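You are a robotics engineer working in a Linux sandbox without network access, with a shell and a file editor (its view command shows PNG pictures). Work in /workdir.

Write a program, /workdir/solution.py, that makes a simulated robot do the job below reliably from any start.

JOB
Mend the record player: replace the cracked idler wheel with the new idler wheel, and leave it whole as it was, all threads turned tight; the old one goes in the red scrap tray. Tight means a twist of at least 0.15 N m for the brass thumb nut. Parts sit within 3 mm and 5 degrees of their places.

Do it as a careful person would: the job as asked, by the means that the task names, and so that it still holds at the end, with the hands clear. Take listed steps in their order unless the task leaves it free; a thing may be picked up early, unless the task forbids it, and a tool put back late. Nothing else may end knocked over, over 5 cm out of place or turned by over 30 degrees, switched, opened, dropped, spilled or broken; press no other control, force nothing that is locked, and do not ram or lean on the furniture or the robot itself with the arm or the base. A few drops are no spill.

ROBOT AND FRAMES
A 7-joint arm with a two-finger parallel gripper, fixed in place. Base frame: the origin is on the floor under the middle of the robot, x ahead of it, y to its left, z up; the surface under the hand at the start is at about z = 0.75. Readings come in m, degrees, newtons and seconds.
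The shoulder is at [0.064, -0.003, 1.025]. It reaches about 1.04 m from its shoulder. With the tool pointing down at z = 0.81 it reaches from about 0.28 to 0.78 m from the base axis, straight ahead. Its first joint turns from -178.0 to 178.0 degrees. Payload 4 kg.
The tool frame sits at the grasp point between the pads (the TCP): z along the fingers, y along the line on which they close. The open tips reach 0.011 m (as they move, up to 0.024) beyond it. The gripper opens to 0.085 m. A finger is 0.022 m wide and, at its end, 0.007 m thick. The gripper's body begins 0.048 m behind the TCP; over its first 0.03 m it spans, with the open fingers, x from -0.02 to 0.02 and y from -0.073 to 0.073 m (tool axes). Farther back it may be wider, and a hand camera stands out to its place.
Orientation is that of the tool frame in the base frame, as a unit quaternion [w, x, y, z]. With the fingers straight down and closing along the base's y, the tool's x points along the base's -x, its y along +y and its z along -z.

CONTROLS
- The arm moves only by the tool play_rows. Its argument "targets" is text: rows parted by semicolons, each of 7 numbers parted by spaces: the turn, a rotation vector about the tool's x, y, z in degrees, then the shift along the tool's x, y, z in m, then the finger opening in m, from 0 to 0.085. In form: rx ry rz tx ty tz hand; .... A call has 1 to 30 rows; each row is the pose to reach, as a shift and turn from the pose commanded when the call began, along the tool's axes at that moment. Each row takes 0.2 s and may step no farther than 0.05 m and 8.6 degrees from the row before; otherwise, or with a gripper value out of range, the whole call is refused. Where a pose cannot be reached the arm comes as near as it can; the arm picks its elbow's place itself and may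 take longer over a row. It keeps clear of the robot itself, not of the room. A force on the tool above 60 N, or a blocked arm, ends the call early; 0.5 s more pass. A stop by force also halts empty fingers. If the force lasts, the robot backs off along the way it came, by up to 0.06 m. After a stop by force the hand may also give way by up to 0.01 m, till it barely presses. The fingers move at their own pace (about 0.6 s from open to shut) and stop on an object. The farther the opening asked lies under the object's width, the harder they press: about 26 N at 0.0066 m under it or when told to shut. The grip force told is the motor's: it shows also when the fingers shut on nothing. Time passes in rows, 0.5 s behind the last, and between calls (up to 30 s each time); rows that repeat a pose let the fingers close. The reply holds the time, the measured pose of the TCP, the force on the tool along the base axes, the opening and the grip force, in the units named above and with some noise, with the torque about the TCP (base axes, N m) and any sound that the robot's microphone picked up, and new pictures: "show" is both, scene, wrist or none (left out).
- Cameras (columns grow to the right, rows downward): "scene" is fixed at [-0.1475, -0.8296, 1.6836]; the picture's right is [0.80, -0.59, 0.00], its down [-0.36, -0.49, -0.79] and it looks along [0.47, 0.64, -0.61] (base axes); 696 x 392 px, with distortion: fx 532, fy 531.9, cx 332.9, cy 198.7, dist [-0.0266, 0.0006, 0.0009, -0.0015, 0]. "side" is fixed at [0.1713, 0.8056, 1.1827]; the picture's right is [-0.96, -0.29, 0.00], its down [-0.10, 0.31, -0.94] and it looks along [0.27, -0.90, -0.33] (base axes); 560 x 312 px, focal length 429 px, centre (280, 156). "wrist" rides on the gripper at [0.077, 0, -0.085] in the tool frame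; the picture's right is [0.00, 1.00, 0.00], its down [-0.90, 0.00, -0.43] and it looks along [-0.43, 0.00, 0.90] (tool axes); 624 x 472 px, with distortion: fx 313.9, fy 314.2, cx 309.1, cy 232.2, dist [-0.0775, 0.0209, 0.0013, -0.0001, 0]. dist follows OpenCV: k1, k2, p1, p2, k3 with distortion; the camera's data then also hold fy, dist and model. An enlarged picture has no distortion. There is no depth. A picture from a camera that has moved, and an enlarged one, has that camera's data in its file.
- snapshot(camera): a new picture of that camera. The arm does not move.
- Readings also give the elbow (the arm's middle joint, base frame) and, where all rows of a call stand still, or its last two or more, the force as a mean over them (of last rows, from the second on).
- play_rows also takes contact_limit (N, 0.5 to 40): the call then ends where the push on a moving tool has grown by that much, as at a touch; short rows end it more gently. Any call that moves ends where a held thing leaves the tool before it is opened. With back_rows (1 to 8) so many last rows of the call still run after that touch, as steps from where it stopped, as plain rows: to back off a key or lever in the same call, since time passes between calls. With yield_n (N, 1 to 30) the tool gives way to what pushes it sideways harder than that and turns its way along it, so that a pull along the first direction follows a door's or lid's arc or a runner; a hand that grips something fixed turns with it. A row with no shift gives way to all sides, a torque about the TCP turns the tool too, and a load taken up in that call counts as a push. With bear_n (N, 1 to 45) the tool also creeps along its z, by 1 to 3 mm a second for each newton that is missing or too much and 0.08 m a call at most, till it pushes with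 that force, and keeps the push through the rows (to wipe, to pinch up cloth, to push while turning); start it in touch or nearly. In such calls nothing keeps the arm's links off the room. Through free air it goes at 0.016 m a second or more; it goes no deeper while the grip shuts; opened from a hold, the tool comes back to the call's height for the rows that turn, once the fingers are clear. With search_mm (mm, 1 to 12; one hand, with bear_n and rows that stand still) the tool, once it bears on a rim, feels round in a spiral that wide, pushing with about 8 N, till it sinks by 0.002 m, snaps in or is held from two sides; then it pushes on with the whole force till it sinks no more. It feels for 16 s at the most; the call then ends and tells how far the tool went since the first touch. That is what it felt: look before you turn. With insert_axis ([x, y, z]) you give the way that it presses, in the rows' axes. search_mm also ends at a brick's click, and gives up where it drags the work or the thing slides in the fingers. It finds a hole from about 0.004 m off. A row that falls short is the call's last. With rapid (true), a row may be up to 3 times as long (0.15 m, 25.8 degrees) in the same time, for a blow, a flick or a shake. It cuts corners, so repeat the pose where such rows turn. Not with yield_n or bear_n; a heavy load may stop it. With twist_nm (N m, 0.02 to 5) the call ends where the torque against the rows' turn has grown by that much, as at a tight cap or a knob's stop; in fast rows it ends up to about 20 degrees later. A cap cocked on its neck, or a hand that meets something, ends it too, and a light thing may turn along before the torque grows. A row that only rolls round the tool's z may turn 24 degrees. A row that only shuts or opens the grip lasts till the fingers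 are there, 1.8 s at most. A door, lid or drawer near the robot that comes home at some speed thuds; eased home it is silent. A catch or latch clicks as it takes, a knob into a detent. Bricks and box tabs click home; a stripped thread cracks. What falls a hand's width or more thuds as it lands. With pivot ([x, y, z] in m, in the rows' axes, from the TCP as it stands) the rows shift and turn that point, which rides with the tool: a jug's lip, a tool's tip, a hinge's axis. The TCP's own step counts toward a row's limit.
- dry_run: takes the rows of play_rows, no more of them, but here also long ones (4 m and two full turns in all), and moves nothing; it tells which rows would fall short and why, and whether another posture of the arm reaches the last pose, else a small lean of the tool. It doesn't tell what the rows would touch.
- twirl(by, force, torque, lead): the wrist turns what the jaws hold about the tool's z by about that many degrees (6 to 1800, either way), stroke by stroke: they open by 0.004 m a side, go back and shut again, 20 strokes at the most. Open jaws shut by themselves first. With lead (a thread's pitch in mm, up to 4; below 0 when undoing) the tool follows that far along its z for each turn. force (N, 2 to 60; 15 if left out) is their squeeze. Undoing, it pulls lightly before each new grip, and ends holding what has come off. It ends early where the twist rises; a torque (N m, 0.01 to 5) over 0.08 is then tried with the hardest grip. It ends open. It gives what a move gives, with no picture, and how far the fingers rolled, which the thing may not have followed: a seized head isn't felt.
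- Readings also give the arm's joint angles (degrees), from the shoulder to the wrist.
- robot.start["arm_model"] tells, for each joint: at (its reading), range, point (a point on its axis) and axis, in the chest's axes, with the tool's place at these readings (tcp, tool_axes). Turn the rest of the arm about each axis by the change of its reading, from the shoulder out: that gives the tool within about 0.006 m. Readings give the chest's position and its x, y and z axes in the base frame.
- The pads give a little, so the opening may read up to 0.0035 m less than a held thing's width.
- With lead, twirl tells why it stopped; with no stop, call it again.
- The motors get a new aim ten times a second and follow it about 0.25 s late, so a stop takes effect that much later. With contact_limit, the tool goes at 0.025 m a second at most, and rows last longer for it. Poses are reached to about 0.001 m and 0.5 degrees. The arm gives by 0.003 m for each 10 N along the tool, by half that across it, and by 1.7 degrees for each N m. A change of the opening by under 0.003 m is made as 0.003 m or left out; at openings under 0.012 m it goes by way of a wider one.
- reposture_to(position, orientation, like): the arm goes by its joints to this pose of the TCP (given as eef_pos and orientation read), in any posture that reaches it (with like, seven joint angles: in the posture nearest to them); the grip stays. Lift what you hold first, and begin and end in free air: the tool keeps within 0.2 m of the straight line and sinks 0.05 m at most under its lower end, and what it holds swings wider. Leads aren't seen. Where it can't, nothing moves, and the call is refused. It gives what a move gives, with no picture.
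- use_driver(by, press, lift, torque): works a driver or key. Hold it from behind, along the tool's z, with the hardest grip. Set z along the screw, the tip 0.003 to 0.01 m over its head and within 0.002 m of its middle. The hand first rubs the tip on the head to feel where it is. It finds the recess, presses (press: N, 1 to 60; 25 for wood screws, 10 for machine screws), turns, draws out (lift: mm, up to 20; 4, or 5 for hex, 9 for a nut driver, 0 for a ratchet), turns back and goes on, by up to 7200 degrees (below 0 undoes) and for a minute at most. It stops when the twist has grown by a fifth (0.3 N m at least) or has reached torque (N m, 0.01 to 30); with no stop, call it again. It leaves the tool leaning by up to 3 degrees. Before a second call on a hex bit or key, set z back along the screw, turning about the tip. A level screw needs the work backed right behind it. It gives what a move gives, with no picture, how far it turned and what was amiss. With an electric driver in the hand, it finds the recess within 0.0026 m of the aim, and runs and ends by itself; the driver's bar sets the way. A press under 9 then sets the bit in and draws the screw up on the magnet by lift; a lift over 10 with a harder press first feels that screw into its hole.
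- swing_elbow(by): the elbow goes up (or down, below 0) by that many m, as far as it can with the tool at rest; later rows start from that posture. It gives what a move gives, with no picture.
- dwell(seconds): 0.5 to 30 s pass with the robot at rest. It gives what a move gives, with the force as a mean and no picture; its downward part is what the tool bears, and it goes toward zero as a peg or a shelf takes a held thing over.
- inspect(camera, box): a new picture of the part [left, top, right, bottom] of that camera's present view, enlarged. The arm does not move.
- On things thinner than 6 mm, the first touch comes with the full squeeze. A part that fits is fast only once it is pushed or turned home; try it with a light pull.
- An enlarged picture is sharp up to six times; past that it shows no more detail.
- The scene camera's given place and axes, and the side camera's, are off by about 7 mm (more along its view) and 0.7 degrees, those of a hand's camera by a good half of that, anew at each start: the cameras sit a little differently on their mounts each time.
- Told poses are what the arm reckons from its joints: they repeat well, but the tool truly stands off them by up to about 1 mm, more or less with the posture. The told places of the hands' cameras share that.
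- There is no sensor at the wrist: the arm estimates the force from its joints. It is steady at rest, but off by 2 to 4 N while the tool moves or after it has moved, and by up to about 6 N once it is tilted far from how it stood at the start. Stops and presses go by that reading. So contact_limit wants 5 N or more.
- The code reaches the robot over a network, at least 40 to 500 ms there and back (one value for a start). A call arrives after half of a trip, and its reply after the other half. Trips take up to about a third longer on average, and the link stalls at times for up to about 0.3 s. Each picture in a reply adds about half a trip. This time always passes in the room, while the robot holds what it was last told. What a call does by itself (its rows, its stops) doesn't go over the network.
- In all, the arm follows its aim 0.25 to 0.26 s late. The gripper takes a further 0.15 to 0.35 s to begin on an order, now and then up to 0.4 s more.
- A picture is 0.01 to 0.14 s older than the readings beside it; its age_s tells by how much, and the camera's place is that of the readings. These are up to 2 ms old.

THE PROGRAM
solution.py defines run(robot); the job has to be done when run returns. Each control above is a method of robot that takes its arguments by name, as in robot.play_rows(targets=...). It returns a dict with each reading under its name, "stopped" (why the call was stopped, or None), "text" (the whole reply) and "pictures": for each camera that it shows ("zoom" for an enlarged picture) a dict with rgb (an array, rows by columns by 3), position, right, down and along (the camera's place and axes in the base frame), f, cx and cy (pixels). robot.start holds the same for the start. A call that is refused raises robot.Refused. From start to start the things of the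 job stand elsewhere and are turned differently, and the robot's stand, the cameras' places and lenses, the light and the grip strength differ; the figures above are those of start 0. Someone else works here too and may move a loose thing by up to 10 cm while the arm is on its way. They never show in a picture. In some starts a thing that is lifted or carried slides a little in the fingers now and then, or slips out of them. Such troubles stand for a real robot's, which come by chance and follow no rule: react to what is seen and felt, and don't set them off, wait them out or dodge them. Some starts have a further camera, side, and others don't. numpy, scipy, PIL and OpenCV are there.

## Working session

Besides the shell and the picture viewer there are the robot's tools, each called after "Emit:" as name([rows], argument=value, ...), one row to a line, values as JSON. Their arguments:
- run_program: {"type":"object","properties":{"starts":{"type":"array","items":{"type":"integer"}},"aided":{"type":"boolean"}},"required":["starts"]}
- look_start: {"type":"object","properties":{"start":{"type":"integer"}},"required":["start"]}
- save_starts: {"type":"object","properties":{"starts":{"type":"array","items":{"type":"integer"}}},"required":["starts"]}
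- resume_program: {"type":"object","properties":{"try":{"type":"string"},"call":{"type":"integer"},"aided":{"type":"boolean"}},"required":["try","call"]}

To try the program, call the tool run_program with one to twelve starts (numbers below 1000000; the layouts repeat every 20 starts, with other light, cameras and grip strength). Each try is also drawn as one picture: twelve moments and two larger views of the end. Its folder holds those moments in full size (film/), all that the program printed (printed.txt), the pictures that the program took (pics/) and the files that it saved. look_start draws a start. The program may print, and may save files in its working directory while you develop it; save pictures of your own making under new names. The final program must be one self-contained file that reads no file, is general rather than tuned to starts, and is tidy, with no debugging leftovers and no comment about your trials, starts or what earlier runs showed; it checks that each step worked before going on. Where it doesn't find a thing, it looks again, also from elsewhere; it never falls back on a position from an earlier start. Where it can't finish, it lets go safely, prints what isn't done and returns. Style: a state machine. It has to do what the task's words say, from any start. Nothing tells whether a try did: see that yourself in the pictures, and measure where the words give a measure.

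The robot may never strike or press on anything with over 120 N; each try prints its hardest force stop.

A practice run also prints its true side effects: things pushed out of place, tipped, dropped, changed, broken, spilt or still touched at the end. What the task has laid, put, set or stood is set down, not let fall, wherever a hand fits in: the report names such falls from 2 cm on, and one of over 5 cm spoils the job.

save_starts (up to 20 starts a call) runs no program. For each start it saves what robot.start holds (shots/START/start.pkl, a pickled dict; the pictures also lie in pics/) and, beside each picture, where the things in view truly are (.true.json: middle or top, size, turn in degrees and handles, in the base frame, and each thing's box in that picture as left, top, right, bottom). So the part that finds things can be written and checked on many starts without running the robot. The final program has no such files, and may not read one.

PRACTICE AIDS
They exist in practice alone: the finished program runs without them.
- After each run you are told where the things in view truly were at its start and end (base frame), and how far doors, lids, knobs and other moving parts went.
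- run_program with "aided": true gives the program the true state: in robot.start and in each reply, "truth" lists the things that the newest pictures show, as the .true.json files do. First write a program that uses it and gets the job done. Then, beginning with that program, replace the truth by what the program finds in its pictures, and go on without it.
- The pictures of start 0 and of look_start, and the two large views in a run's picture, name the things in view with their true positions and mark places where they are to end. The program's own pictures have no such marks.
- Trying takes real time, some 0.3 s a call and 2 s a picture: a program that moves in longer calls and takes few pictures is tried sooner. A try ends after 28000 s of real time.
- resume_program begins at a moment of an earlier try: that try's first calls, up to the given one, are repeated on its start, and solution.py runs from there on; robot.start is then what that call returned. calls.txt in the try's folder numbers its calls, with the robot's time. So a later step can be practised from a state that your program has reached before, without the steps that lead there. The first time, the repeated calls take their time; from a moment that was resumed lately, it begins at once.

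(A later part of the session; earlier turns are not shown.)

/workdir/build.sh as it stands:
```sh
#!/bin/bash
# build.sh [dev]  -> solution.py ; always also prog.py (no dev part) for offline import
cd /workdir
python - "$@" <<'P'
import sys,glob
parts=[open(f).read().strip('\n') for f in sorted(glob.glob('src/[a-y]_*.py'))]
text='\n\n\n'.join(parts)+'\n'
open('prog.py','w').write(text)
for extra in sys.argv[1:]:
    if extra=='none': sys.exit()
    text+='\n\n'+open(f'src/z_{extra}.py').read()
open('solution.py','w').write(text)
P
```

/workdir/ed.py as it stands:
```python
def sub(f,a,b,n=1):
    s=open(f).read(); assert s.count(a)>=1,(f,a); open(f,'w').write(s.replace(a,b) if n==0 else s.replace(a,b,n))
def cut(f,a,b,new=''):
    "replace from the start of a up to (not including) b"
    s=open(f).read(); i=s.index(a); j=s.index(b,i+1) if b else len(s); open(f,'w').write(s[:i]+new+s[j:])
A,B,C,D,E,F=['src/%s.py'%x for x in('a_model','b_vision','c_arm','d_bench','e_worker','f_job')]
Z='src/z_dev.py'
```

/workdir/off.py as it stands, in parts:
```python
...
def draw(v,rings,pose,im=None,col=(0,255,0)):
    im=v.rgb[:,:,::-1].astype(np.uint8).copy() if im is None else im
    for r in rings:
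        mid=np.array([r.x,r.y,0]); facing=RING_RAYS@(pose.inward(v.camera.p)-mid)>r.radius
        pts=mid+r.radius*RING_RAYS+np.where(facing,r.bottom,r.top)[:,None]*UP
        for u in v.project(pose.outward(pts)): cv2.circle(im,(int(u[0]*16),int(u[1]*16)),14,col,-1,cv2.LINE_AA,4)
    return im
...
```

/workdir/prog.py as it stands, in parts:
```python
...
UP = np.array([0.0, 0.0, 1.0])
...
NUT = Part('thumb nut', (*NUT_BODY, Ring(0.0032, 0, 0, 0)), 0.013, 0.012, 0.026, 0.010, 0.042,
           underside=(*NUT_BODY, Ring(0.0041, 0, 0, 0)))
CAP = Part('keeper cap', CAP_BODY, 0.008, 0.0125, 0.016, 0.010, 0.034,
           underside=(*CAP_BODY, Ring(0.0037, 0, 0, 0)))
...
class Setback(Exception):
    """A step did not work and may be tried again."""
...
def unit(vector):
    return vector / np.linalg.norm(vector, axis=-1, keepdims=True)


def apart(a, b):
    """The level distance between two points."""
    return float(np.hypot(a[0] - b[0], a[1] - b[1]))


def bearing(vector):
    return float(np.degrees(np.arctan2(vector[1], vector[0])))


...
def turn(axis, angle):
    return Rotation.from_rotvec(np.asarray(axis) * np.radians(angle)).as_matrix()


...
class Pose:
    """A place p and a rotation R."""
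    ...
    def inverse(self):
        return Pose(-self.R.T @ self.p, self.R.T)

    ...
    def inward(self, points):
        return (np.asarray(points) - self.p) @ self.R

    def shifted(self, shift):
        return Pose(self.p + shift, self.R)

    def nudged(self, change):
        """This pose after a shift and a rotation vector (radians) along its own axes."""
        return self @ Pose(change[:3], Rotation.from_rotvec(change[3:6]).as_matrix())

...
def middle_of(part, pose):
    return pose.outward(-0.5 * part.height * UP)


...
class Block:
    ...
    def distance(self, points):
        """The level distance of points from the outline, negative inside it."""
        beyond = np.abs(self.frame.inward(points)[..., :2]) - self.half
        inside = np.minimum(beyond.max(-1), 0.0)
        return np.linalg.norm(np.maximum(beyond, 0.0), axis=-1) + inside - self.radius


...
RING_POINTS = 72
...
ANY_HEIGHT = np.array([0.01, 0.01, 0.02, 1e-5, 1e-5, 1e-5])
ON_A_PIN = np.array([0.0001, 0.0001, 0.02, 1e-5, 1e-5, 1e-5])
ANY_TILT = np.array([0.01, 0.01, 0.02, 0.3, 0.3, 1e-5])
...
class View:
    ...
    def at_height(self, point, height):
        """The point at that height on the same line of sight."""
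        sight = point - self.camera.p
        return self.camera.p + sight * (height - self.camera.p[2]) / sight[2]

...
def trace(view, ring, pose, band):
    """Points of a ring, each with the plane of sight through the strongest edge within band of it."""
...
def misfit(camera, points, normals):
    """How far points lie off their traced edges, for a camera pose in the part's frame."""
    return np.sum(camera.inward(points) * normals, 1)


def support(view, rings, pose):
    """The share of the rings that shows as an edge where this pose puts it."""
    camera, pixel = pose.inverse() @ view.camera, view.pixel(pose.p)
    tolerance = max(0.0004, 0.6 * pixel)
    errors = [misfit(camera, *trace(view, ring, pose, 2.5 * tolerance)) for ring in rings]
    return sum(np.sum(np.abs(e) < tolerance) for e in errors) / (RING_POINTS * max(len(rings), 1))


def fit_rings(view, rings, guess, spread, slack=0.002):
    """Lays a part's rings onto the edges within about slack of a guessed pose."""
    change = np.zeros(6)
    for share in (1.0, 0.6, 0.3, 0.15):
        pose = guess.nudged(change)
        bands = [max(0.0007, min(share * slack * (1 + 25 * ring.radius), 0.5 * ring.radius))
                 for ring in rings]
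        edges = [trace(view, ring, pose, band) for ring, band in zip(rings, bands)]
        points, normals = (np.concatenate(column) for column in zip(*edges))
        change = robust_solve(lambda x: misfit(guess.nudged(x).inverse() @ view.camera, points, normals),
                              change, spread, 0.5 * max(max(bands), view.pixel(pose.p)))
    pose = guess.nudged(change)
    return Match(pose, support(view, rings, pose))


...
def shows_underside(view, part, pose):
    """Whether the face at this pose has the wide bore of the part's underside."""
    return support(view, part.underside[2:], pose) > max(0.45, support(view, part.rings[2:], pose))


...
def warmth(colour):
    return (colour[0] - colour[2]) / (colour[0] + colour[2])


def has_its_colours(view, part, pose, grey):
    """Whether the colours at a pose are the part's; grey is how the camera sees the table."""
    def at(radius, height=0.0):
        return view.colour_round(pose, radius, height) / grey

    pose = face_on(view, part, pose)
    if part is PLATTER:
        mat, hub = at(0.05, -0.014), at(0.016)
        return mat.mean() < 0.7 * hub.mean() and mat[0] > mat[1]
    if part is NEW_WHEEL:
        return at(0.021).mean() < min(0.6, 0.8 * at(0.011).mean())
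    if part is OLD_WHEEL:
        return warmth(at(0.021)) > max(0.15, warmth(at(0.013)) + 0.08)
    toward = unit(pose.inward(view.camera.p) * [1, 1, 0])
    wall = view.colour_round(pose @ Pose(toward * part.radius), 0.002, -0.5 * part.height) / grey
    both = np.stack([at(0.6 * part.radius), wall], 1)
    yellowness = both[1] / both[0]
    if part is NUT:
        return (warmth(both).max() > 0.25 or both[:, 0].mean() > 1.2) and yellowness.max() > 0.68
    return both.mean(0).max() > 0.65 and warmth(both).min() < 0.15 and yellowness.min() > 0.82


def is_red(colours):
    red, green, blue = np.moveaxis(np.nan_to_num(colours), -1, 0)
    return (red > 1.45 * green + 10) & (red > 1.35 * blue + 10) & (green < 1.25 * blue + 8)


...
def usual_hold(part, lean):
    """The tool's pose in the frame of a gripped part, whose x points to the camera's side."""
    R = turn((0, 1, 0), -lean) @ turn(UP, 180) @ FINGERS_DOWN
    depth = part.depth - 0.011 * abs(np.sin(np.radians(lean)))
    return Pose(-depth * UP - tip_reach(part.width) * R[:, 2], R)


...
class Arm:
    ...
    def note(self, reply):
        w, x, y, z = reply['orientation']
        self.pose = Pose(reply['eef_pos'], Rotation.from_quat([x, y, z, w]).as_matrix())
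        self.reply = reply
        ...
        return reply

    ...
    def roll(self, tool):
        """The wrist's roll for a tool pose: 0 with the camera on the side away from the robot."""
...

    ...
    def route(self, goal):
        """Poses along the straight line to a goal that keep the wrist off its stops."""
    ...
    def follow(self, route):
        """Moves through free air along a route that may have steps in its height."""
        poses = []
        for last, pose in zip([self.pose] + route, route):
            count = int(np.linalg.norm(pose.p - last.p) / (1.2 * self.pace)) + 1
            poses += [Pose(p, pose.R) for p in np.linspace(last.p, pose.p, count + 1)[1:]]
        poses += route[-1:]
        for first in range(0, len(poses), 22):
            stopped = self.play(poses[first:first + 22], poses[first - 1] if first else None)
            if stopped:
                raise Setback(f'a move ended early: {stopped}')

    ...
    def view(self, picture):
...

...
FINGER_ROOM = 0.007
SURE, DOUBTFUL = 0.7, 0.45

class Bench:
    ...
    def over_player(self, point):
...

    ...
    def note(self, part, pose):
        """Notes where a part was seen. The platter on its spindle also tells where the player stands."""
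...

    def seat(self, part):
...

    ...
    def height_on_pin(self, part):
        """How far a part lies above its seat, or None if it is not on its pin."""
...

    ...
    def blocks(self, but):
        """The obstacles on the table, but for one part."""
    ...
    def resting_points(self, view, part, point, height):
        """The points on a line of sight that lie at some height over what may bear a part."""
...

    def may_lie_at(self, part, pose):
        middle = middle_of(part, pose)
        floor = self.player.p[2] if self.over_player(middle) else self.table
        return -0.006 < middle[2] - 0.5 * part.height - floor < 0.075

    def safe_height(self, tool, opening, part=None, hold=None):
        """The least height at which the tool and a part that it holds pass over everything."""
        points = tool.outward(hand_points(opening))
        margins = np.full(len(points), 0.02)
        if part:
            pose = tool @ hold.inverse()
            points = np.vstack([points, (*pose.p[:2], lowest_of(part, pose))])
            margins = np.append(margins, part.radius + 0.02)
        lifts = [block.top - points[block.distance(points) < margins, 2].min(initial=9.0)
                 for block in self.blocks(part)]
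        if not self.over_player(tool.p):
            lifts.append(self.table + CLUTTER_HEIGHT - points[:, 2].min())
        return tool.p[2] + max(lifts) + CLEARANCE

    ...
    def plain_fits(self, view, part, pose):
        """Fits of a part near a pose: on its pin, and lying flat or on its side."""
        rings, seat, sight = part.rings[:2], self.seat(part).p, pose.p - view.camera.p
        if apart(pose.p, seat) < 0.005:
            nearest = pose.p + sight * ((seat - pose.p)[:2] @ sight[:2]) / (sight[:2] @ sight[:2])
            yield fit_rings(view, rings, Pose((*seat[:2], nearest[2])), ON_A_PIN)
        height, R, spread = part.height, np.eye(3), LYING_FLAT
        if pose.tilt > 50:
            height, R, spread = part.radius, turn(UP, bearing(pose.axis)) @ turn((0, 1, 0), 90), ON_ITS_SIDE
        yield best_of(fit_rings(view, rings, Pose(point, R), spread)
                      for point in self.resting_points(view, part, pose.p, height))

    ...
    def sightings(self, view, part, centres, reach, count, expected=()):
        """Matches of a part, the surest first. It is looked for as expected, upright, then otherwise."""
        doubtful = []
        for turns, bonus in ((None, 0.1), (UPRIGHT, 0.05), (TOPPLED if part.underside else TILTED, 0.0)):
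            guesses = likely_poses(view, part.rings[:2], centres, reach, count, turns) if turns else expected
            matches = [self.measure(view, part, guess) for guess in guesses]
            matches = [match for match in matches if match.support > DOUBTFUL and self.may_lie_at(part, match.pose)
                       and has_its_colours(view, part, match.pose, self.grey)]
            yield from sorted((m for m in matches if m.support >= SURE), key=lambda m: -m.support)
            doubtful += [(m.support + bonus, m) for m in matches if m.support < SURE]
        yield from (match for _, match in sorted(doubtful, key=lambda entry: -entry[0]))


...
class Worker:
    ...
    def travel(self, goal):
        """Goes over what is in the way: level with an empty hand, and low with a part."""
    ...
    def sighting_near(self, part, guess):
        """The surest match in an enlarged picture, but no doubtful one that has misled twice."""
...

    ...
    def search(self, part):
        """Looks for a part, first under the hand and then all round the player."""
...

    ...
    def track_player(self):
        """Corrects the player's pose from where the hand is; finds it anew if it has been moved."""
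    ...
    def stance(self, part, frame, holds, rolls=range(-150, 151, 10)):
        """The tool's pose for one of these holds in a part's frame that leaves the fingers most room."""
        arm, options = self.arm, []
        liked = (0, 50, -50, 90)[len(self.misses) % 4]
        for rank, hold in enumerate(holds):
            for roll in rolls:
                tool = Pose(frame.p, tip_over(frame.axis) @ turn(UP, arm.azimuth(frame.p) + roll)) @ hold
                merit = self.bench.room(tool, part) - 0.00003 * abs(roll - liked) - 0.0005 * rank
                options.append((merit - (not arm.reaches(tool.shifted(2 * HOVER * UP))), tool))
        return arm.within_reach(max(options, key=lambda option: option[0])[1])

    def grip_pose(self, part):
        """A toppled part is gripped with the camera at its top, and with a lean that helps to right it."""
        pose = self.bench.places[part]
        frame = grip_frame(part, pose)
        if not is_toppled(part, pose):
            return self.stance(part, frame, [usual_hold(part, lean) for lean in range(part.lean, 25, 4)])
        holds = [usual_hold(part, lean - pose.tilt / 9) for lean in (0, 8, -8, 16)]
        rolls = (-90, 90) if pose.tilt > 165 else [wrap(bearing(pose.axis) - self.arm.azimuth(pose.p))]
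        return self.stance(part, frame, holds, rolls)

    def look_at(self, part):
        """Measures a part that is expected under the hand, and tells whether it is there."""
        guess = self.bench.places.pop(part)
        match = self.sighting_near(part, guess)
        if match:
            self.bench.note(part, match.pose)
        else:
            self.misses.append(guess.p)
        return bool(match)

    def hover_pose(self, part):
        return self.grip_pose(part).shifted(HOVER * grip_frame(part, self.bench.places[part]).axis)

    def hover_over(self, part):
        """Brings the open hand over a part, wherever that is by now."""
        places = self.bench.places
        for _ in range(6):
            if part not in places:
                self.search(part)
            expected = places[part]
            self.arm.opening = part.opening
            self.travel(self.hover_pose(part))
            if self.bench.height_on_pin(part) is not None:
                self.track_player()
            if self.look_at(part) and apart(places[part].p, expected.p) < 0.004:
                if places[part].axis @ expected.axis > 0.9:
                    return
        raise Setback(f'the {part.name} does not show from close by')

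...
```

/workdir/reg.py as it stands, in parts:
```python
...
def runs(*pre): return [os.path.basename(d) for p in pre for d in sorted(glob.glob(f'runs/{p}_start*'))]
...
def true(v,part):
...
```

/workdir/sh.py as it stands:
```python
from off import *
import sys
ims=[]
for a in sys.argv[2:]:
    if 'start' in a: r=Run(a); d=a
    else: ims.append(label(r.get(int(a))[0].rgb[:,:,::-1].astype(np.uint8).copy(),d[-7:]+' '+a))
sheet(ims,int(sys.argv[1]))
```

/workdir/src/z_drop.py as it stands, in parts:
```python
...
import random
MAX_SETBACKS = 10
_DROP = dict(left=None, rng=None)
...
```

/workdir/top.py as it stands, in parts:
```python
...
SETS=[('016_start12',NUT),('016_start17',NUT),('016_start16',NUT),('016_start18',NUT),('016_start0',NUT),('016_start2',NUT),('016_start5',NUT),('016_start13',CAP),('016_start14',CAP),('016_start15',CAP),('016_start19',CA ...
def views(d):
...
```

View /workdir/v/a.png

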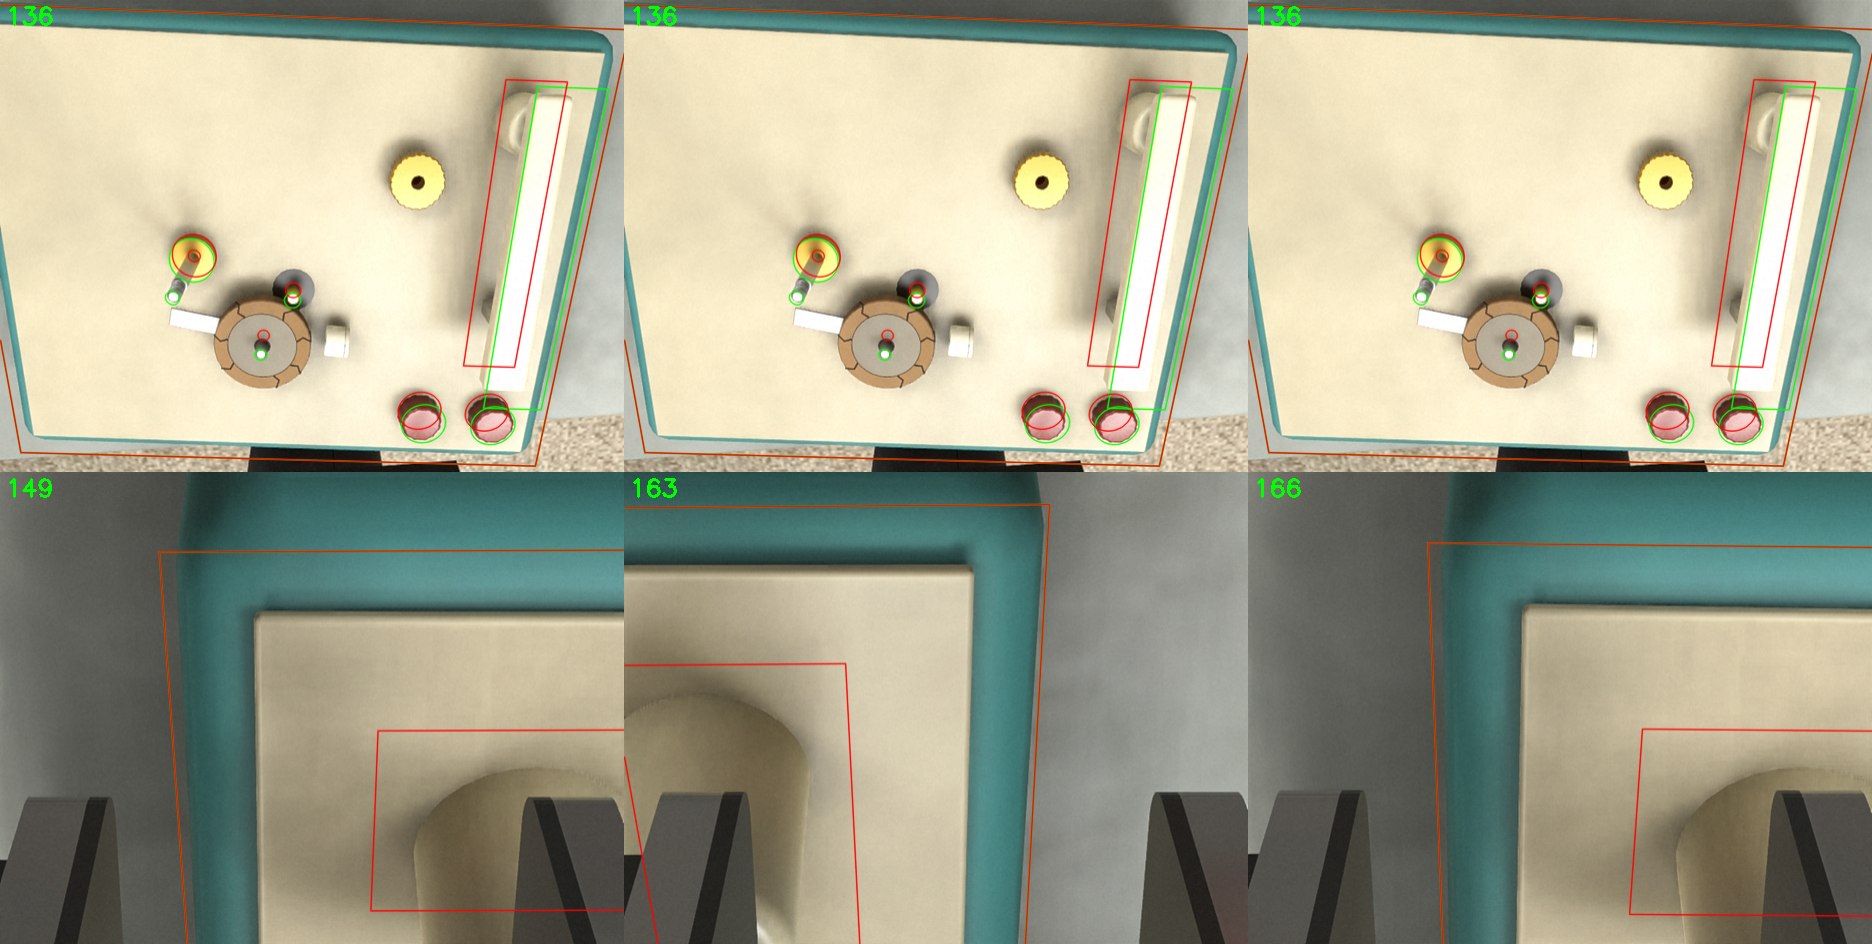

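```bash
cd /workdir; cat > p6.py <<'E'
from ed import *
cut(B,"def support(","def fit_rings",'''def support(view, rings, pose):
    """The share of the rings that shows where this pose puts it; a circle seen edge on hardly counts."""
    camera, pixel = pose.inverse() @ view.camera, view.pixel(pose.p)
    tolerance = max(0.0004, 0.6 * pixel, 0.045 * min(ring.radius for ring in rings) * (rings[0].radius < 0.015))
    shares = [np.sum(np.abs(misfit(camera, *trace(view, ring, pose, 2.5 * tolerance))) < tolerance) / RING_POINTS
              for ring in rings]
    return np.average(shares, weights=[1.0 if r.top > r.bottom else abs(unit(camera.p)[2]) + 0.01 for r in rings])


''')
sub(B,"    return support(view, part.underside[2:], pose) > max(0.45, support(view, part.rings[2:], pose))",
"""    narrow = support(view, part.rings[2:], pose) if part.rings[2:] else 0.0
    return support(view, part.underside[2:], pose) > max(0.45, narrow)""")
cut(B,"    yellowness = both[1]","def is_red",'''    _, green, blue = both / both[0]
    if part is NUT:
        return any((green > 1.2 * blue) & (green > 0.62) & (warmth(both) > 0.2)) or both[:, 0].min() > 1.15
    return both.mean(0).max() > 0.65 and warmth(both).min() < 0.15 and green.min() > 0.82


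''')
cut(D,"    def may_lie_at","    def safe_height",'''    def may_show_at(self, view, part, pose):
        """Whether a part may lie at a pose and, if it is small, is not behind something there."""
        middle = middle_of(part, pose)
        floor = self.player.p[2] if self.over_player(middle) else self.table
        sight = middle + np.arange(0.002, 0.09, 0.003)[:, None] * unit(view.camera.p - middle)
        hidden = part.underside and any(np.any((block.distance(sight) < 0) & (sight[:, 2] < block.top))
                                        for block in self.blocks(part) if block.radius + block.half[0] > 0.005)
        return -0.006 < middle[2] - 0.5 * part.height - floor < 0.075 and not hidden

''')
sub(D,"self.may_lie_at(part, match.pose)","self.may_show_at(view, part, match.pose)")
cut(C,"        poses = []\n        for last","        for first in",'''        poses = []
        for last, pose in zip([self.pose] + route, route):
            shift, swing = last.inward(pose.p), Rotation.from_matrix(last.R.T @ pose.R).as_rotvec()
            count = int(max(np.linalg.norm(shift) / (1.2 * self.pace), np.linalg.norm(swing) / np.radians(8.3))) + 1
            poses += [last.nudged(np.r_[shift, swing] * (k + 1) / count) for k in range(count)]
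        poses += route[-1:]
''')
E
python p6.py; ./build.sh none
cat > q9.py <<'E'
# true and false supports in enlarged views
from top import *
import prog
prog.DOUBTFUL=0.3; prog.SURE=2
T=collections.defaultdict(list); Fa=collections.defaultdict(list)
def test(tag,v,b,part,g,c,tilt):
    b.places.pop(part,None); ms=list(b.sightings(v,part,[g],0.01,8,[Pose(g)]))
    near=lambda m: c is not None and np.linalg.norm(middle_of(part,m.pose)-c)<0.005 and min(abs(m.pose.tilt-tilt),abs(180-m.pose.tilt-tilt))<12
    good=[m.support for m in ms if near(m)]; bad=[m.support for m in ms if c is None or np.linalg.norm(np.cross(middle_of(part,m.pose)-c,unit(c-v.camera.p)))>0.02]; wrong=[m.support for m in ms if not near(m)]
    if c is not None and np.linalg.norm(np.cross(g-c,unit(c-v.camera.p)))<0.015: T[part.name,'flat' if tilt<10 or tilt>170 else 'side' if 70<tilt<110 else 'lean','far' if v.camera.p[2]>1.1 else 'near'].append((max(good+[0]),max(wrong+[0]),tag))
    else: Fa[part.name].append((round(max(bad+[0]),2),tag))
for d,part in SETS:
    vs=views(d); c,tilt=true(vs[0][0],part)
    for k in (2,5): test(d[4:]+f'/{k}',*vs[k],part,c+0.006*UP,c,tilt)
for d in runs('017'):
    r=Run(d); part=None
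    for m in r.meta:
        if 'sighting_near' not in m['tag'] or not m['tag'].startswith(('remove_nut','remove_cap')): continue
        part=NUT if m['tag'].startswith('remove_nut') else CAP; v,b=r.get(m['n']); c,tilt=true(v,part)
        ray=v.camera.R@np.array([*((np.array([312,236])-v.centre)/v.focal),1]); pts=[p for p in b.resting_points(v,part,v.camera.p+ray,part.height)]
        g=max(pts,key=lambda p:p[2])
        if c is not None and np.linalg.norm(np.cross(c-v.camera.p,unit(ray)))<0.012: g=v.at_height(g,c[2]+0.006)
        test(d[4:]+f"/{m['n']}",v,b,part,g,c,tilt)
for k,a in sorted(T.items()):
    g=np.array([x[0] for x in a]); print(k,len(a),'true',np.round(np.percentile(g,[0,10,50,100]),2),'wrong max %.2f'%max(x[1] for x in a),'beaten',[(x[2],'%.2f<%.2f'%x[:2]) for x in a if x[1]>x[0]])
for k,a in Fa.items(): print(k,len(a),'false',[(float(s),t) for s,t in sorted(a,reverse=True)[:10]])
E
time python q9.py
```

```text
('keeper cap', 'flat', 'near') 27 true [0.74 0.81 0.89 0.95] wrong max 0.58 beaten []
('keeper cap', 'side', 'far') 12 true [0.   0.61 0.77 0.97] wrong max 0.74 beaten [('start14/154', '0.61<0.74'), ('start14/155', '0.00<0.41')]
('keeper cap', 'side', 'near') 19 true [0.83 0.85 0.93 0.98] wrong max 0.78 beaten []
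('thumb nut', 'flat', 'far') 5 true [0.88 0.89 0.92 0.95] wrong max 0.51 beaten []
('thumb nut', 'flat', 'near') 50 true [0.   0.84 0.89 0.94] wrong max 0.63 beaten [('start3/86', '0.00<0.46')]
('thumb nut', 'lean', 'far') 2 true [0.61 0.61 0.61 0.61] wrong max 0.60 beaten []
('thumb nut', 'lean', 'near') 1 true [0.67 0.67 0.67 0.67] wrong max 0.57 beaten []
('thumb nut', 'side', 'far') 14 true [0.   0.14 0.6  0.73] wrong max 0.65 beaten [('start18/2', '0.47<0.53'), ('start19/76', '0.00<0.34'), ('start19/86', '0.00<0.44')]
('thumb nut', 'side', 'near') 17 true [0.65 0.67 0.8  0.93] wrong max 0.62 beaten []
keeper cap 62 false [(0.62, 'start0/324'), (0.62, 'start0/315'), (0.62, 'start0/302'), (0.62, 'start0/290'), (0.62, 'start0/280'), (0.62, 'start0/173'), (0.6, 'start0/321'), (0.6, 'start0/305'), (0.6, 'start0/203'), (0.59, 'start0/274')]
thumb nut 34 false [(0.38, 'start19/123'), (0.37, 'start14/87'), (0.36, 'start5/71'), (0.35, 'start19/88'), (0.34, 'start19/96'), (0.33, 'start14/69'), (0.0, 'start5/70'), (0.0, 'start3/83'), (0.0, 'start19/99'), (0.0, 'start19/95')]
real	2m17.183s
user	3m20.804s
sys	0m0.152s
```

```bash
cd /workdir; cat > p7.py <<'E'
from ed import *
cut(B,"    camera, pixel = pose.inverse() @ view.camera, view.pixel(pose.p)\n    tolerance = max(0.0004, 0.6 * pixel, 0.045","def fit_rings",'''    camera, shares = pose.inverse() @ view.camera, []
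    for ring in rings:
        tolerance = max(np.clip(0.045 * ring.radius, 0.0004, 0.0006), 0.6 * view.pixel(pose.p))
        errors = misfit(camera, *trace(view, ring, pose, 2.5 * tolerance))
        shares.append(np.sum(np.abs(errors) < tolerance) / RING_POINTS)
    openness = abs(unit(camera.p)[2]) + 0.01
    return np.average(shares, weights=[1.0 if ring.top > ring.bottom else openness for ring in rings])


''')
sub(D,"SURE, DOUBTFUL = 0.7, 0.45","SURE, FAIR, DOUBTFUL = 0.7, 0.55, 0.42")
sub(E,"liked = (0, 50, -50, 90)[len(self.misses) % 4]","liked = (0, 0, 50, -50, 90)[len(self.misses) % 5]")
sub(E,"- 0.0005 * rank\n","- 0.0025 * rank / len(holds)\n")
sub(E,"""        holds = [usual_hold(part, lean - pose.tilt / 9) for lean in (0, 8, -8, 16)]
""","""        holds = [usual_hold(part, lean - pose.tilt / 9).shifted((shift, 0, 0))
                 for shift in np.roll((0.0, 0.004, 0.008, -0.005), -len(self.misses)) for lean in (0, 10, -8)]
""")
cut(E,"    def look_at","    def hover_pose",'''    def look_at(self, part):
        """Measures a part that is expected under the hand, and tells whether it lies as expected."""
        guess = self.bench.places.pop(part)
        match = self.sighting_near(part, guess)
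        if match:
            self.bench.note(part, match.pose)
        if not match or match.support < FAIR or match.pose.axis @ guess.axis < 0.9:
            self.misses.append(guess.p)
            return False
        return apart(match.pose.p, guess.p) < 0.004

''')
cut(E,"        places = self.bench.places\n        for _ in range(6):","        raise Setback(f'the {part.name} does not show from close",'''        for _ in range(6):
            if part not in self.bench.places:
                self.search(part)
            self.arm.opening = part.opening
            self.travel(self.hover_pose(part))
            if self.bench.height_on_pin(part) is not None:
                self.track_player()
            if self.look_at(part):
                return
''')
E
python p7.py; ./build.sh none; python q4.py 014 016; python q6.py | head -8; python sh.py 2 017_start3 83 86 2>&1 | tail -1; grep -E "LOOK|PICK|SETB|DROP|HOLD" runs/017_start3/log.txt | awk '$1>=62 && $1<=125' | cut -c1-170
```

```text
014_start4 82 platter NONE 33   LOOK platter True [0.93, 0.93, 0.07, 0.08] moved [0.1 -0.5 -0.3] tilt 33.4 pin None | err [-8.7 6.2 -3.7] tilt 33
014_start5 122 new idler wheel 0.98 [-1.0, -1.8, -0.9] 0 0    LOOK new idler wheel True [0.99, 0.99, 0.15] moved [0.5 -0.7 -0.2] tilt 0.1 pin None | err [-1.0 -1.9 -1.0] tilt 0
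014_start7 201 thumb nut 0.74 [-0.7, -1.8, -3.2] 0 0    LOOK thumb nut True [0.88, 0.88] moved [0.3 0.4 -1.7] tilt 0.9 pin 3.3 | err [0.1 -0.1 -0.2] tilt 0
016_start16 111 thumb nut 0.61 [2.0, -1.3, 0.1] 41 42    LOOK thumb nut True [0.81, 0.82, 0.21, 0.13] moved [0.1 0.5 0.8] tilt 42.5 pin None | err [3.9 -2.7 -2.2] tilt 42
thumb nut 180 support [0.67 0.84 0.88] mean [-0.2  -0.18 -0.56 -0.02  0.06] sd [0.59 0.48 0.39 0.13 0.1 ]
platter 63 support [0.83 0.89 0.91] mean [ 0.02 -0.14 -0.38  0.09  0.02] sd [0.54 0.57 0.27 0.05 0.  ]
keeper cap 78 support [0.68 0.75 0.87] mean [-0.12 -0.37 -0.31 -0.02  0.08] sd [0.51 0.52 0.28 0.21 0.13]
cracked idler wheel 28 support [0.84 0.85 0.9 ] mean [-0.2  -0.37 -0.46  0.64  0.02] sd [0.61 0.55 0.38 0.6  0.  ]
new idler wheel 29 support [0.96 0.98 0.99] mean [-0.11 -0.28 -0.56  0.13  0.02] sd [0.44 0.62 0.37 0.07 0.  ]
014_start5 131 new idler wheel [-1.8  1.2  1.2] 1 1
thumb nut 29 mean [-0.04  0.18  0.43  0.03] sd [0.53 0.55 0.48 0.42]
platter 30 mean [0.18 0.11 0.52 0.14] sd [0.57 0.5  0.42 0.25]
keeper cap 31 mean [-0.17  0.33  0.71  0.05] sd [0.62 0.55 0.51 0.39]
cracked idler wheel 13 mean [-0.51  0.39  1.32 -0.3 ] sd [0.51 0.64 0.52 0.56]
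new idler wheel 13 mean [-0.46  0.14  1.53  0.56] sd [0.5  0.58 0.4  0.55]
014_start0 0.11 [-0.1, -0.0, -8.1] [-0.01  0.    0.  ]
014_start1 0.12 [-0.1, -0.0, 5.4] [-0.02 -0.01 -0.  ]
 62  280.7   DROP thumb nut at [85.3 9.9 98.5] -> [110.8 13.0 5.8] tilt 180
 62  280.7 SETBACK test
 66  283.7   PICK thumb nut True [(0.9, 180)] [441.3 417.5 826.1] 180 | true [441.0 417.0 826.0] 180
 69  292.5   LOOK thumb nut True [(0.76, 180)] moved [-0.3 0.4 0.1] tilt 180.0 pin None | err [-0.1 0.9 0.3] tilt 180
 83  314.8   LOOK thumb nut True [(0.67, 180)] moved [7.4 -4.5 -9.9] tilt 180.0 pin None | err [-0.3 0.1 0.2] tilt 180
 86  318.6   LOOK thumb nut True [(0.67, 180)] moved [-0.0 -0.2 -0.0] tilt 180.0 pin None | err [-0.3 -0.1 0.2] tilt 180
100  341.0   LOOK thumb nut True [(0.68, 90)] moved [0.6 4.7 1.7] tilt 89.7 pin None | err [-0.7 0.4 0.1] tilt 90
103  344.8   LOOK thumb nut True [(0.74, 90)] moved [0.1 0.1 0.0] tilt 89.8 pin None | err [-0.6 0.5 0.1] tilt 90
118  370.6   LOOK thumb nut True [(0.89, 0)] moved [-2.4 1.8 -3.6] tilt 0.0 pin None | err [0.1 0.3 0.1] tilt 0
125  383.0   HOLD thumb nut slid(tool) [0.2 0.2 0.4] tilt 0.3 | err(tool) [0.3 -0.6 0.5] tilt 0
```

```bash
cd /workdir; python - <<'E'
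from top import *
r=Run('014_start7'); v,b=r.get(201); part=NUT; c,t=true(v,part); g=Pose(c+part.height/2*UP+np.random.default_rng(201).normal(size=3)*0.001)
print(mm(g.p-c), mm(b.seat(NUT).p-c))
f=fit_rings(v,part.rings[:2],g,ANY_TILT); print('free',f.support,mm(f.pose.p-c),f.pose.tilt)
for m in b.plain_fits(v,part,f.pose): print(m.support,mm(m.pose.p-c))
im=draw(v,part.rings,f.pose); im=draw(v,part.rings,Pose(c+0.0055*UP),im,(0,0,255)); cv2.imwrite('v/a.png',im)
E
```

```text
[1.9, -0.6, 3.9] [-0.6, 0.1, 2.5]
free 0.8928817266445412 [0.3, -0.0, 6.2] 0.37266329159469097
0.6872775412196473 [-0.5, 0.0, 5.6]
0.7365161658105737 [-0.7, -1.8, 2.8]
```

View /workdir/v/a.png

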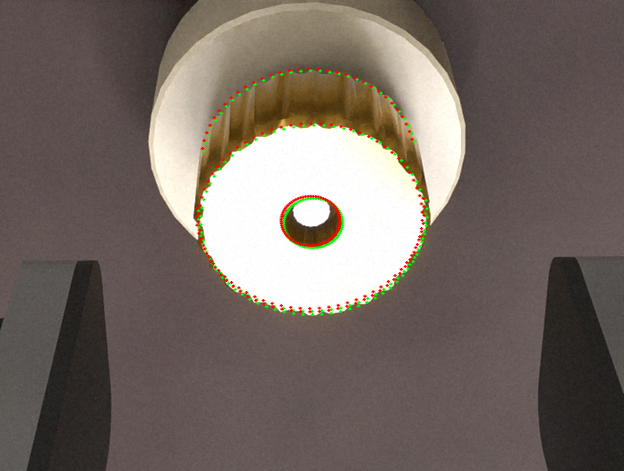

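```bash
cd /workdir; cat > p8.py <<'E'
from ed import *
sub(B,"ON_A_PIN = np.array([0.0001, 0.0001,","ON_A_PIN = np.array([0.0001, 0.001,")
sub(D,"Pose((*seat[:2], nearest[2])), ON_A_PIN)","Pose((*seat[:2], nearest[2]), turn(UP, bearing(sight))), ON_A_PIN)")
E
python p8.py; ./build.sh none; python q4.py 014 | cut -c1-120
sed -i "s/^_DROPS = .*/_DROPS = {'REMOVE_NUT': 2, 'REMOVE_CAP': 3}/; s/^MAX_SETBACKS = 10/MAX_SETBACKS = 8/" src/z_drop.py; ./build.sh dev drop
```

```text
014_start4 82 platter NONE 33   LOOK platter True [0.93, 0.93, 0.07, 0.08] moved [0.1 -0.5 -0.3] tilt 33.4 pin None | er
014_start5 122 new idler wheel 0.98 [-1.0, -1.8, -0.9] 0 0    LOOK new idler wheel True [0.99, 0.99, 0.15] moved [0.5 -0
014_start7 154 keeper cap 0.68 [0.1, -0.1, -0.1] 180 0    LOOK keeper cap True [0.72, 0.72, 0.51, 0.49] moved [-0.2 -0.2
thumb nut 118 support [0.81 0.85 0.89] mean [-0.22 -0.22 -0.56  0.    0.03] sd [0.61 0.46 0.35 0.   0.01]
platter 50 support [0.83 0.89 0.91] mean [ 0.06 -0.14 -0.38  0.09  0.01] sd [0.52 0.58 0.29 0.05 0.  ]
keeper cap 50 support [0.7  0.75 0.89] mean [-0.01 -0.42 -0.32  0.    0.05] sd [0.5  0.53 0.29 0.   0.08]
cracked idler wheel 24 support [0.84 0.85 0.89] mean [-0.16 -0.33 -0.47  0.63  0.01] sd [0.62 0.58 0.38 0.62 0.  ]
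new idler wheel 23 support [0.96 0.97 0.99] mean [-0.06 -0.23 -0.59  0.12  0.01] sd [0.42 0.63 0.4  0.07 0.  ]
```

Emit:
run_program(starts=[0,12,19,17,1,4,8,16], aided=true)

```text
start 0: the program ran to its end; ended at 471 s after 190 calls; force stops 0; side effects: none; picture: runs/018_start0/film.png
truly, at the start (base frame, m): portable record player middle [0.388, -0.012, 0.815], turned -97.0 degrees; new idler wheel middle [0.59, 0.29, 0.771], turned 180.0 degrees; record platter middle [0.399, 0.032, 0.846], turned -97.0 degrees; brass thumb nut middle [0.399, 0.032, 0.873], turned -97.0 degrees; red scrap tray top [0.582, -0.27, 0.754], turned -109.0 degrees; spares board middle [0.59, 0.29, 0.762], turned -90.0 degrees
truly, at the end (base frame, m): portable record player middle [0.388, -0.011, 0.815], turned -97.0 degrees; new idler wheel middle [0.59, 0.29, 0.771], turned 180.0 degrees; record platter middle [0.412, 0.282, 0.771], turned -64.0 degrees; white keeper cap middle [0.361, -0.062, 0.826], turned -132.0 degrees; brass thumb nut middle [0.432, -0.078, 0.826], turned 33.0 degrees; cracked idler wheel middle [0.352, 0.003, 0.83], turned -97.0 degrees; red scrap tray top [0.582, -0.27, 0.754], turned -109.0 degrees; red scrap tray middle [0.582, -0.27, 0.764], turned -109.0 degrees; record player leaflet middle [0.762, 0.042, 0.883], turned -91.0 degrees; spares board middle [0.59, 0.29, 0.762], turned -90.0 degrees
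DROP thumb  [54.0 15.3 39.3] 180
[64] Could not take off the thumb nut: test
DROP keeper [79.8 -40.4 8.3] 87
[151] Could not take off the keeper cap: test
calls 190 sim 471 real 681

start 12: the program ran to its end; ended at 505 s after 190 calls; force stops 0; side effects: none; picture: runs/018_start12/film.png
truly, at the start (base frame, m): portable record player middle [0.426, 0.007, 0.815], turned -86.0 degrees; new idler wheel middle [0.582, 0.258, 0.771], turned -177.0 degrees; record platter middle [0.428, 0.052, 0.846], turned -86.0 degrees; brass thumb nut middle [0.428, 0.052, 0.873], turned -86.0 degrees; red scrap tray top [0.564, -0.295, 0.754], turned -77.0 degrees
truly, at the end (base frame, m): portable record player middle [0.426, 0.007, 0.815], turned -86.0 degrees; new idler wheel middle [0.582, 0.258, 0.771], turned -177.0 degrees; record platter middle [0.392, 0.297, 0.771], turned -52.0 degrees; white keeper cap middle [0.411, -0.047, 0.826], turned -132.0 degrees; brass thumb nut middle [0.477, -0.051, 0.826], turned -85.0 degrees; cracked idler wheel middle [0.388, 0.014, 0.83], turned -86.0 degrees; red scrap tray top [0.564, -0.295, 0.754], turned -77.0 degrees; red scrap tray middle [0.564, -0.295, 0.764], turned -77.0 degrees; record player leaflet middle [0.76, -0.01, 0.883], turned -90.0 degrees; spares board middle [0.582, 0.258, 0.762], turned -87.0 degrees
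DROP thumb  [116.6 -5.8 6.9] 180
[66] Could not take off the thumb nut: test
DROP keeper [47.9 -37.2 23.9] 87
[153] Could not take off the keeper cap: test
calls 190 sim 505 real 719

start 19: the program ran to its end; ended at 505 s after 187 calls; force stops 0; side effects: none; picture: runs/018_start19/film.png
truly, at the start (base frame, m): portable record player middle [0.339, 0.404, 0.815], turned -35.0 degrees; new idler wheel middle [0.227, 0.668, 0.771], turned -125.0 degrees; record platter middle [0.305, 0.434, 0.846], turned -35.0 degrees; brass thumb nut middle [0.305, 0.434, 0.873], turned -35.0 degrees; red scrap tray top [0.593, 0.27, 0.754], turned -46.0 degrees
truly, at the end (base frame, m): portable record player middle [0.339, 0.404, 0.815], turned -35.0 degrees; new idler wheel middle [0.227, 0.668, 0.771], turned -125.0 degrees; record platter middle [0.038, 0.658, 0.771], turned -4.0 degrees; white keeper cap middle [0.372, 0.358, 0.826], turned -76.0 degrees; brass thumb nut middle [0.417, 0.409, 0.826], turned 62.0 degrees; cracked idler wheel middle [0.31, 0.379, 0.83], turned -37.0 degrees; red scrap tray top [0.593, 0.27, 0.754], turned -46.0 degrees; red scrap tray middle [0.593, 0.27, 0.764], turned -46.0 degrees; record player leaflet middle [0.529, 0.623, 0.883], turned -43.0 degrees; spares board middle [0.227, 0.668, 0.762], turned -35.0 degrees
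DROP thumb  [56.0 15.6 39.3] 180
[64] Could not take off the thumb nut: test
DROP keeper [46.7 -38.9 23.3] 87
[150] Could not take off the keeper cap: test
calls 187 sim 505 real 708

start 17: the program ran to its end; ended at 534 s after 186 calls; force stops 0; side effects: none; picture: runs/018_start17/film.png
truly, at the start (base frame, m): portable record player middle [0.377, -0.025, 0.815], turned -86.0 degrees; new idler wheel middle [0.586, 0.249, 0.771], turned 175.0 degrees; record platter middle [0.379, 0.021, 0.846], turned -86.0 degrees; brass thumb nut middle [0.379, 0.021, 0.873], turned -86.0 degrees; red scrap tray top [0.564, -0.315, 0.754], turned -69.0 degrees; red scrap tray middle [0.564, -0.315, 0.764], turned -69.0 degrees
truly, at the end (base frame, m): portable record player middle [0.377, -0.025, 0.815], turned -86.0 degrees; new idler wheel middle [0.586, 0.249, 0.771], turned 175.0 degrees; record platter middle [0.39, 0.261, 0.771], turned -51.0 degrees; white keeper cap middle [0.361, -0.079, 0.826], turned -140.0 degrees; brass thumb nut middle [0.428, -0.084, 0.826], turned -16.0 degrees; cracked idler wheel middle [0.339, -0.017, 0.83], turned -86.0 degrees; red scrap tray top [0.564, -0.315, 0.754], turned -69.0 degrees; red scrap tray middle [0.564, -0.315, 0.764], turned -69.0 degrees; record player leaflet middle [0.76, -0.01, 0.883], turned -90.0 degrees; spares board middle [0.586, 0.249, 0.762], turned -95.0 degrees
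DROP thumb  [52.3 22.7 39.5] 180
[64] Could not take off the thumb nut: test
DROP keeper [67.0 -37.3 8.5] 87
[149] Could not take off the keeper cap: test
calls 186 sim 533 real 722

start 1: the program ran to its end; ended at 431 s after 161 calls; force stops 0; side effects: none; picture: runs/018_start1/film.png
truly, at the start (base frame, m): portable record player middle [0.388, -0.086, 0.815], turned -96.0 degrees; new idler wheel middle [0.583, 0.24, 0.771], turned 173.0 degrees; record platter middle [0.398, -0.042, 0.846], turned -96.0 degrees; brass thumb nut middle [0.398, -0.042, 0.873], turned -96.0 degrees; red scrap tray top [0.59, -0.27, 0.754], turned -90.0 degrees; red scrap tray middle [0.59, -0.27, 0.764], turned -90.0 degrees; record player leaflet middle [0.76, -0.01, 0.883], turned -90.0 degrees
truly, at the end (base frame, m): portable record player middle [0.388, -0.086, 0.815], turned -96.0 degrees; new idler wheel middle [0.583, 0.24, 0.771], turned 173.0 degrees; record platter middle [0.398, 0.208, 0.771], turned -59.0 degrees; white keeper cap middle [0.362, -0.135, 0.826], turned -144.0 degrees; brass thumb nut middle [0.429, -0.152, 0.826], turned 113.0 degrees; cracked idler wheel middle [0.352, -0.072, 0.83], turned -96.0 degrees; red scrap tray top [0.59, -0.27, 0.754], turned -90.0 degrees; red scrap tray middle [0.59, -0.27, 0.764], turned -90.0 degrees; record player leaflet middle [0.76, -0.01, 0.883], turned -90.0 degrees
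DROP thumb  [11.8 2.7 60.5] 42
[64] Could not take off the thumb nut: test
DROP keeper [73.2 -28.6 8.5] 87
[117] Could not take off the keeper cap: test
calls 161 sim 431 real 602

start 4: the program ran to its end; ended at 434 s after 164 calls; force stops 0; side effects: none; picture: runs/018_start4/film.png
truly, at the start (base frame, m): portable record player middle [0.472, 0.327, 0.815], turned -37.0 degrees; new idler wheel middle [0.349, 0.543, 0.771], turned -132.0 degrees; record platter middle [0.439, 0.358, 0.846], turned -37.0 degrees; brass thumb nut middle [0.439, 0.358, 0.873], turned -37.0 degrees; red scrap tray top [0.714, 0.134, 0.754], turned -45.0 degrees
truly, at the end (base frame, m): portable record player middle [0.472, 0.327, 0.815], turned -37.0 degrees; new idler wheel middle [0.349, 0.543, 0.771], turned -132.0 degrees; record platter middle [0.198, 0.444, 0.771], turned -8.0 degrees; white keeper cap middle [0.503, 0.28, 0.826], turned -78.0 degrees; brass thumb nut middle [0.551, 0.331, 0.826], turned 119.0 degrees; cracked idler wheel middle [0.442, 0.304, 0.83], turned -39.0 degrees; red scrap tray top [0.714, 0.134, 0.754], turned -45.0 degrees; record player leaflet middle [0.65, 0.495, 0.883], turned -45.0 degrees; red scrap tray middle [0.714, 0.134, 0.764], turned -45.0 degrees; spares board middle [0.349, 0.543, 0.762], turned -42.0 degrees
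DROP thumb  [20.7 18.9 46.4] 42
[62] Could not take off the thumb nut: test
DROP keeper [47.3 -39.6 23.4] 87
[128] Could not take off the keeper cap: test
calls 164 sim 434 real 599

start 8: the program ran to its end; ended at 479 s after 192 calls; force stops 0; side effects: none; picture: runs/018_start8/film.png
truly, at the start (base frame, m): portable record player middle [0.437, -0.058, 0.815], turned -99.0 degrees; new idler wheel middle [0.588, 0.203, 0.771], turned -177.0 degrees; record platter middle [0.449, -0.015, 0.846], turned -99.0 degrees; brass thumb nut middle [0.449, -0.015, 0.873], turned -99.0 degrees; red scrap tray top [0.547, -0.338, 0.754], turned -96.0 degrees; record player leaflet middle [0.76, -0.06, 0.883], turned -90.0 degrees
truly, at the end (base frame, m): portable record player middle [0.437, -0.058, 0.815], turned -99.0 degrees; new idler wheel middle [0.588, 0.203, 0.771], turned -177.0 degrees; record platter middle [0.37, -0.321, 0.771], turned -143.0 degrees; white keeper cap middle [0.41, -0.107, 0.826], turned 169.0 degrees; brass thumb nut middle [0.472, -0.127, 0.826], turned -168.0 degrees; cracked idler wheel middle [0.402, -0.043, 0.83], turned -99.0 degrees; red scrap tray top [0.547, -0.338, 0.754], turned -96.0 degrees; red scrap tray middle [0.547, -0.338, 0.764], turned -96.0 degrees; record player leaflet middle [0.76, -0.06, 0.883], turned -90.0 degrees; spares board middle [0.588, 0.203, 0.762], turned -87.0 degrees
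DROP thumb  [30.1 21.9 46.8] 90
[63] Could not take off the thumb nut: test
DROP keeper [87.4 -10.7 6.8] 180
[136] Could not take off the keeper cap: test
calls 192 sim 479 real 670

start 16: the program ran to its end; ended at 516 s after 193 calls; force stops 0; side effects: none; picture: runs/018_start16/film.png
truly, at the start (base frame, m): portable record player middle [0.423, 0.385, 0.815], turned -47.0 degrees; new idler wheel middle [0.344, 0.695, 0.771], turned -130.0 degrees; record platter middle [0.396, 0.421, 0.846], turned -47.0 degrees; brass thumb nut middle [0.396, 0.421, 0.873], turned -47.0 degrees; red scrap tray top [0.709, 0.298, 0.754], turned -75.0 degrees
truly, at the end (base frame, m): portable record player middle [0.423, 0.385, 0.815], turned -47.0 degrees; new idler wheel middle [0.344, 0.695, 0.771], turned -130.0 degrees; record platter middle [0.209, 0.582, 0.771], turned -23.0 degrees; white keeper cap middle [0.445, 0.334, 0.826], turned -72.0 degrees; brass thumb nut middle [0.5, 0.374, 0.826], turned -39.0 degrees; cracked idler wheel middle [0.389, 0.367, 0.83], turned -47.0 degrees; red scrap tray top [0.709, 0.298, 0.754], turned -75.0 degrees; red scrap tray middle [0.709, 0.298, 0.764], turned -75.0 degrees; record player leaflet middle [0.653, 0.639, 0.883], turned -46.0 degrees; spares board middle [0.344, 0.695, 0.762], turned -40.0 degrees
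DROP thumb  [42.7 29.7 39.3] 180
[66] Could not take off the thumb nut: test
DROP keeper [80.3 -31.1 8.3] 90
[152] Could not take off the keeper cap: test
calls 193 sim 516 real 704
```

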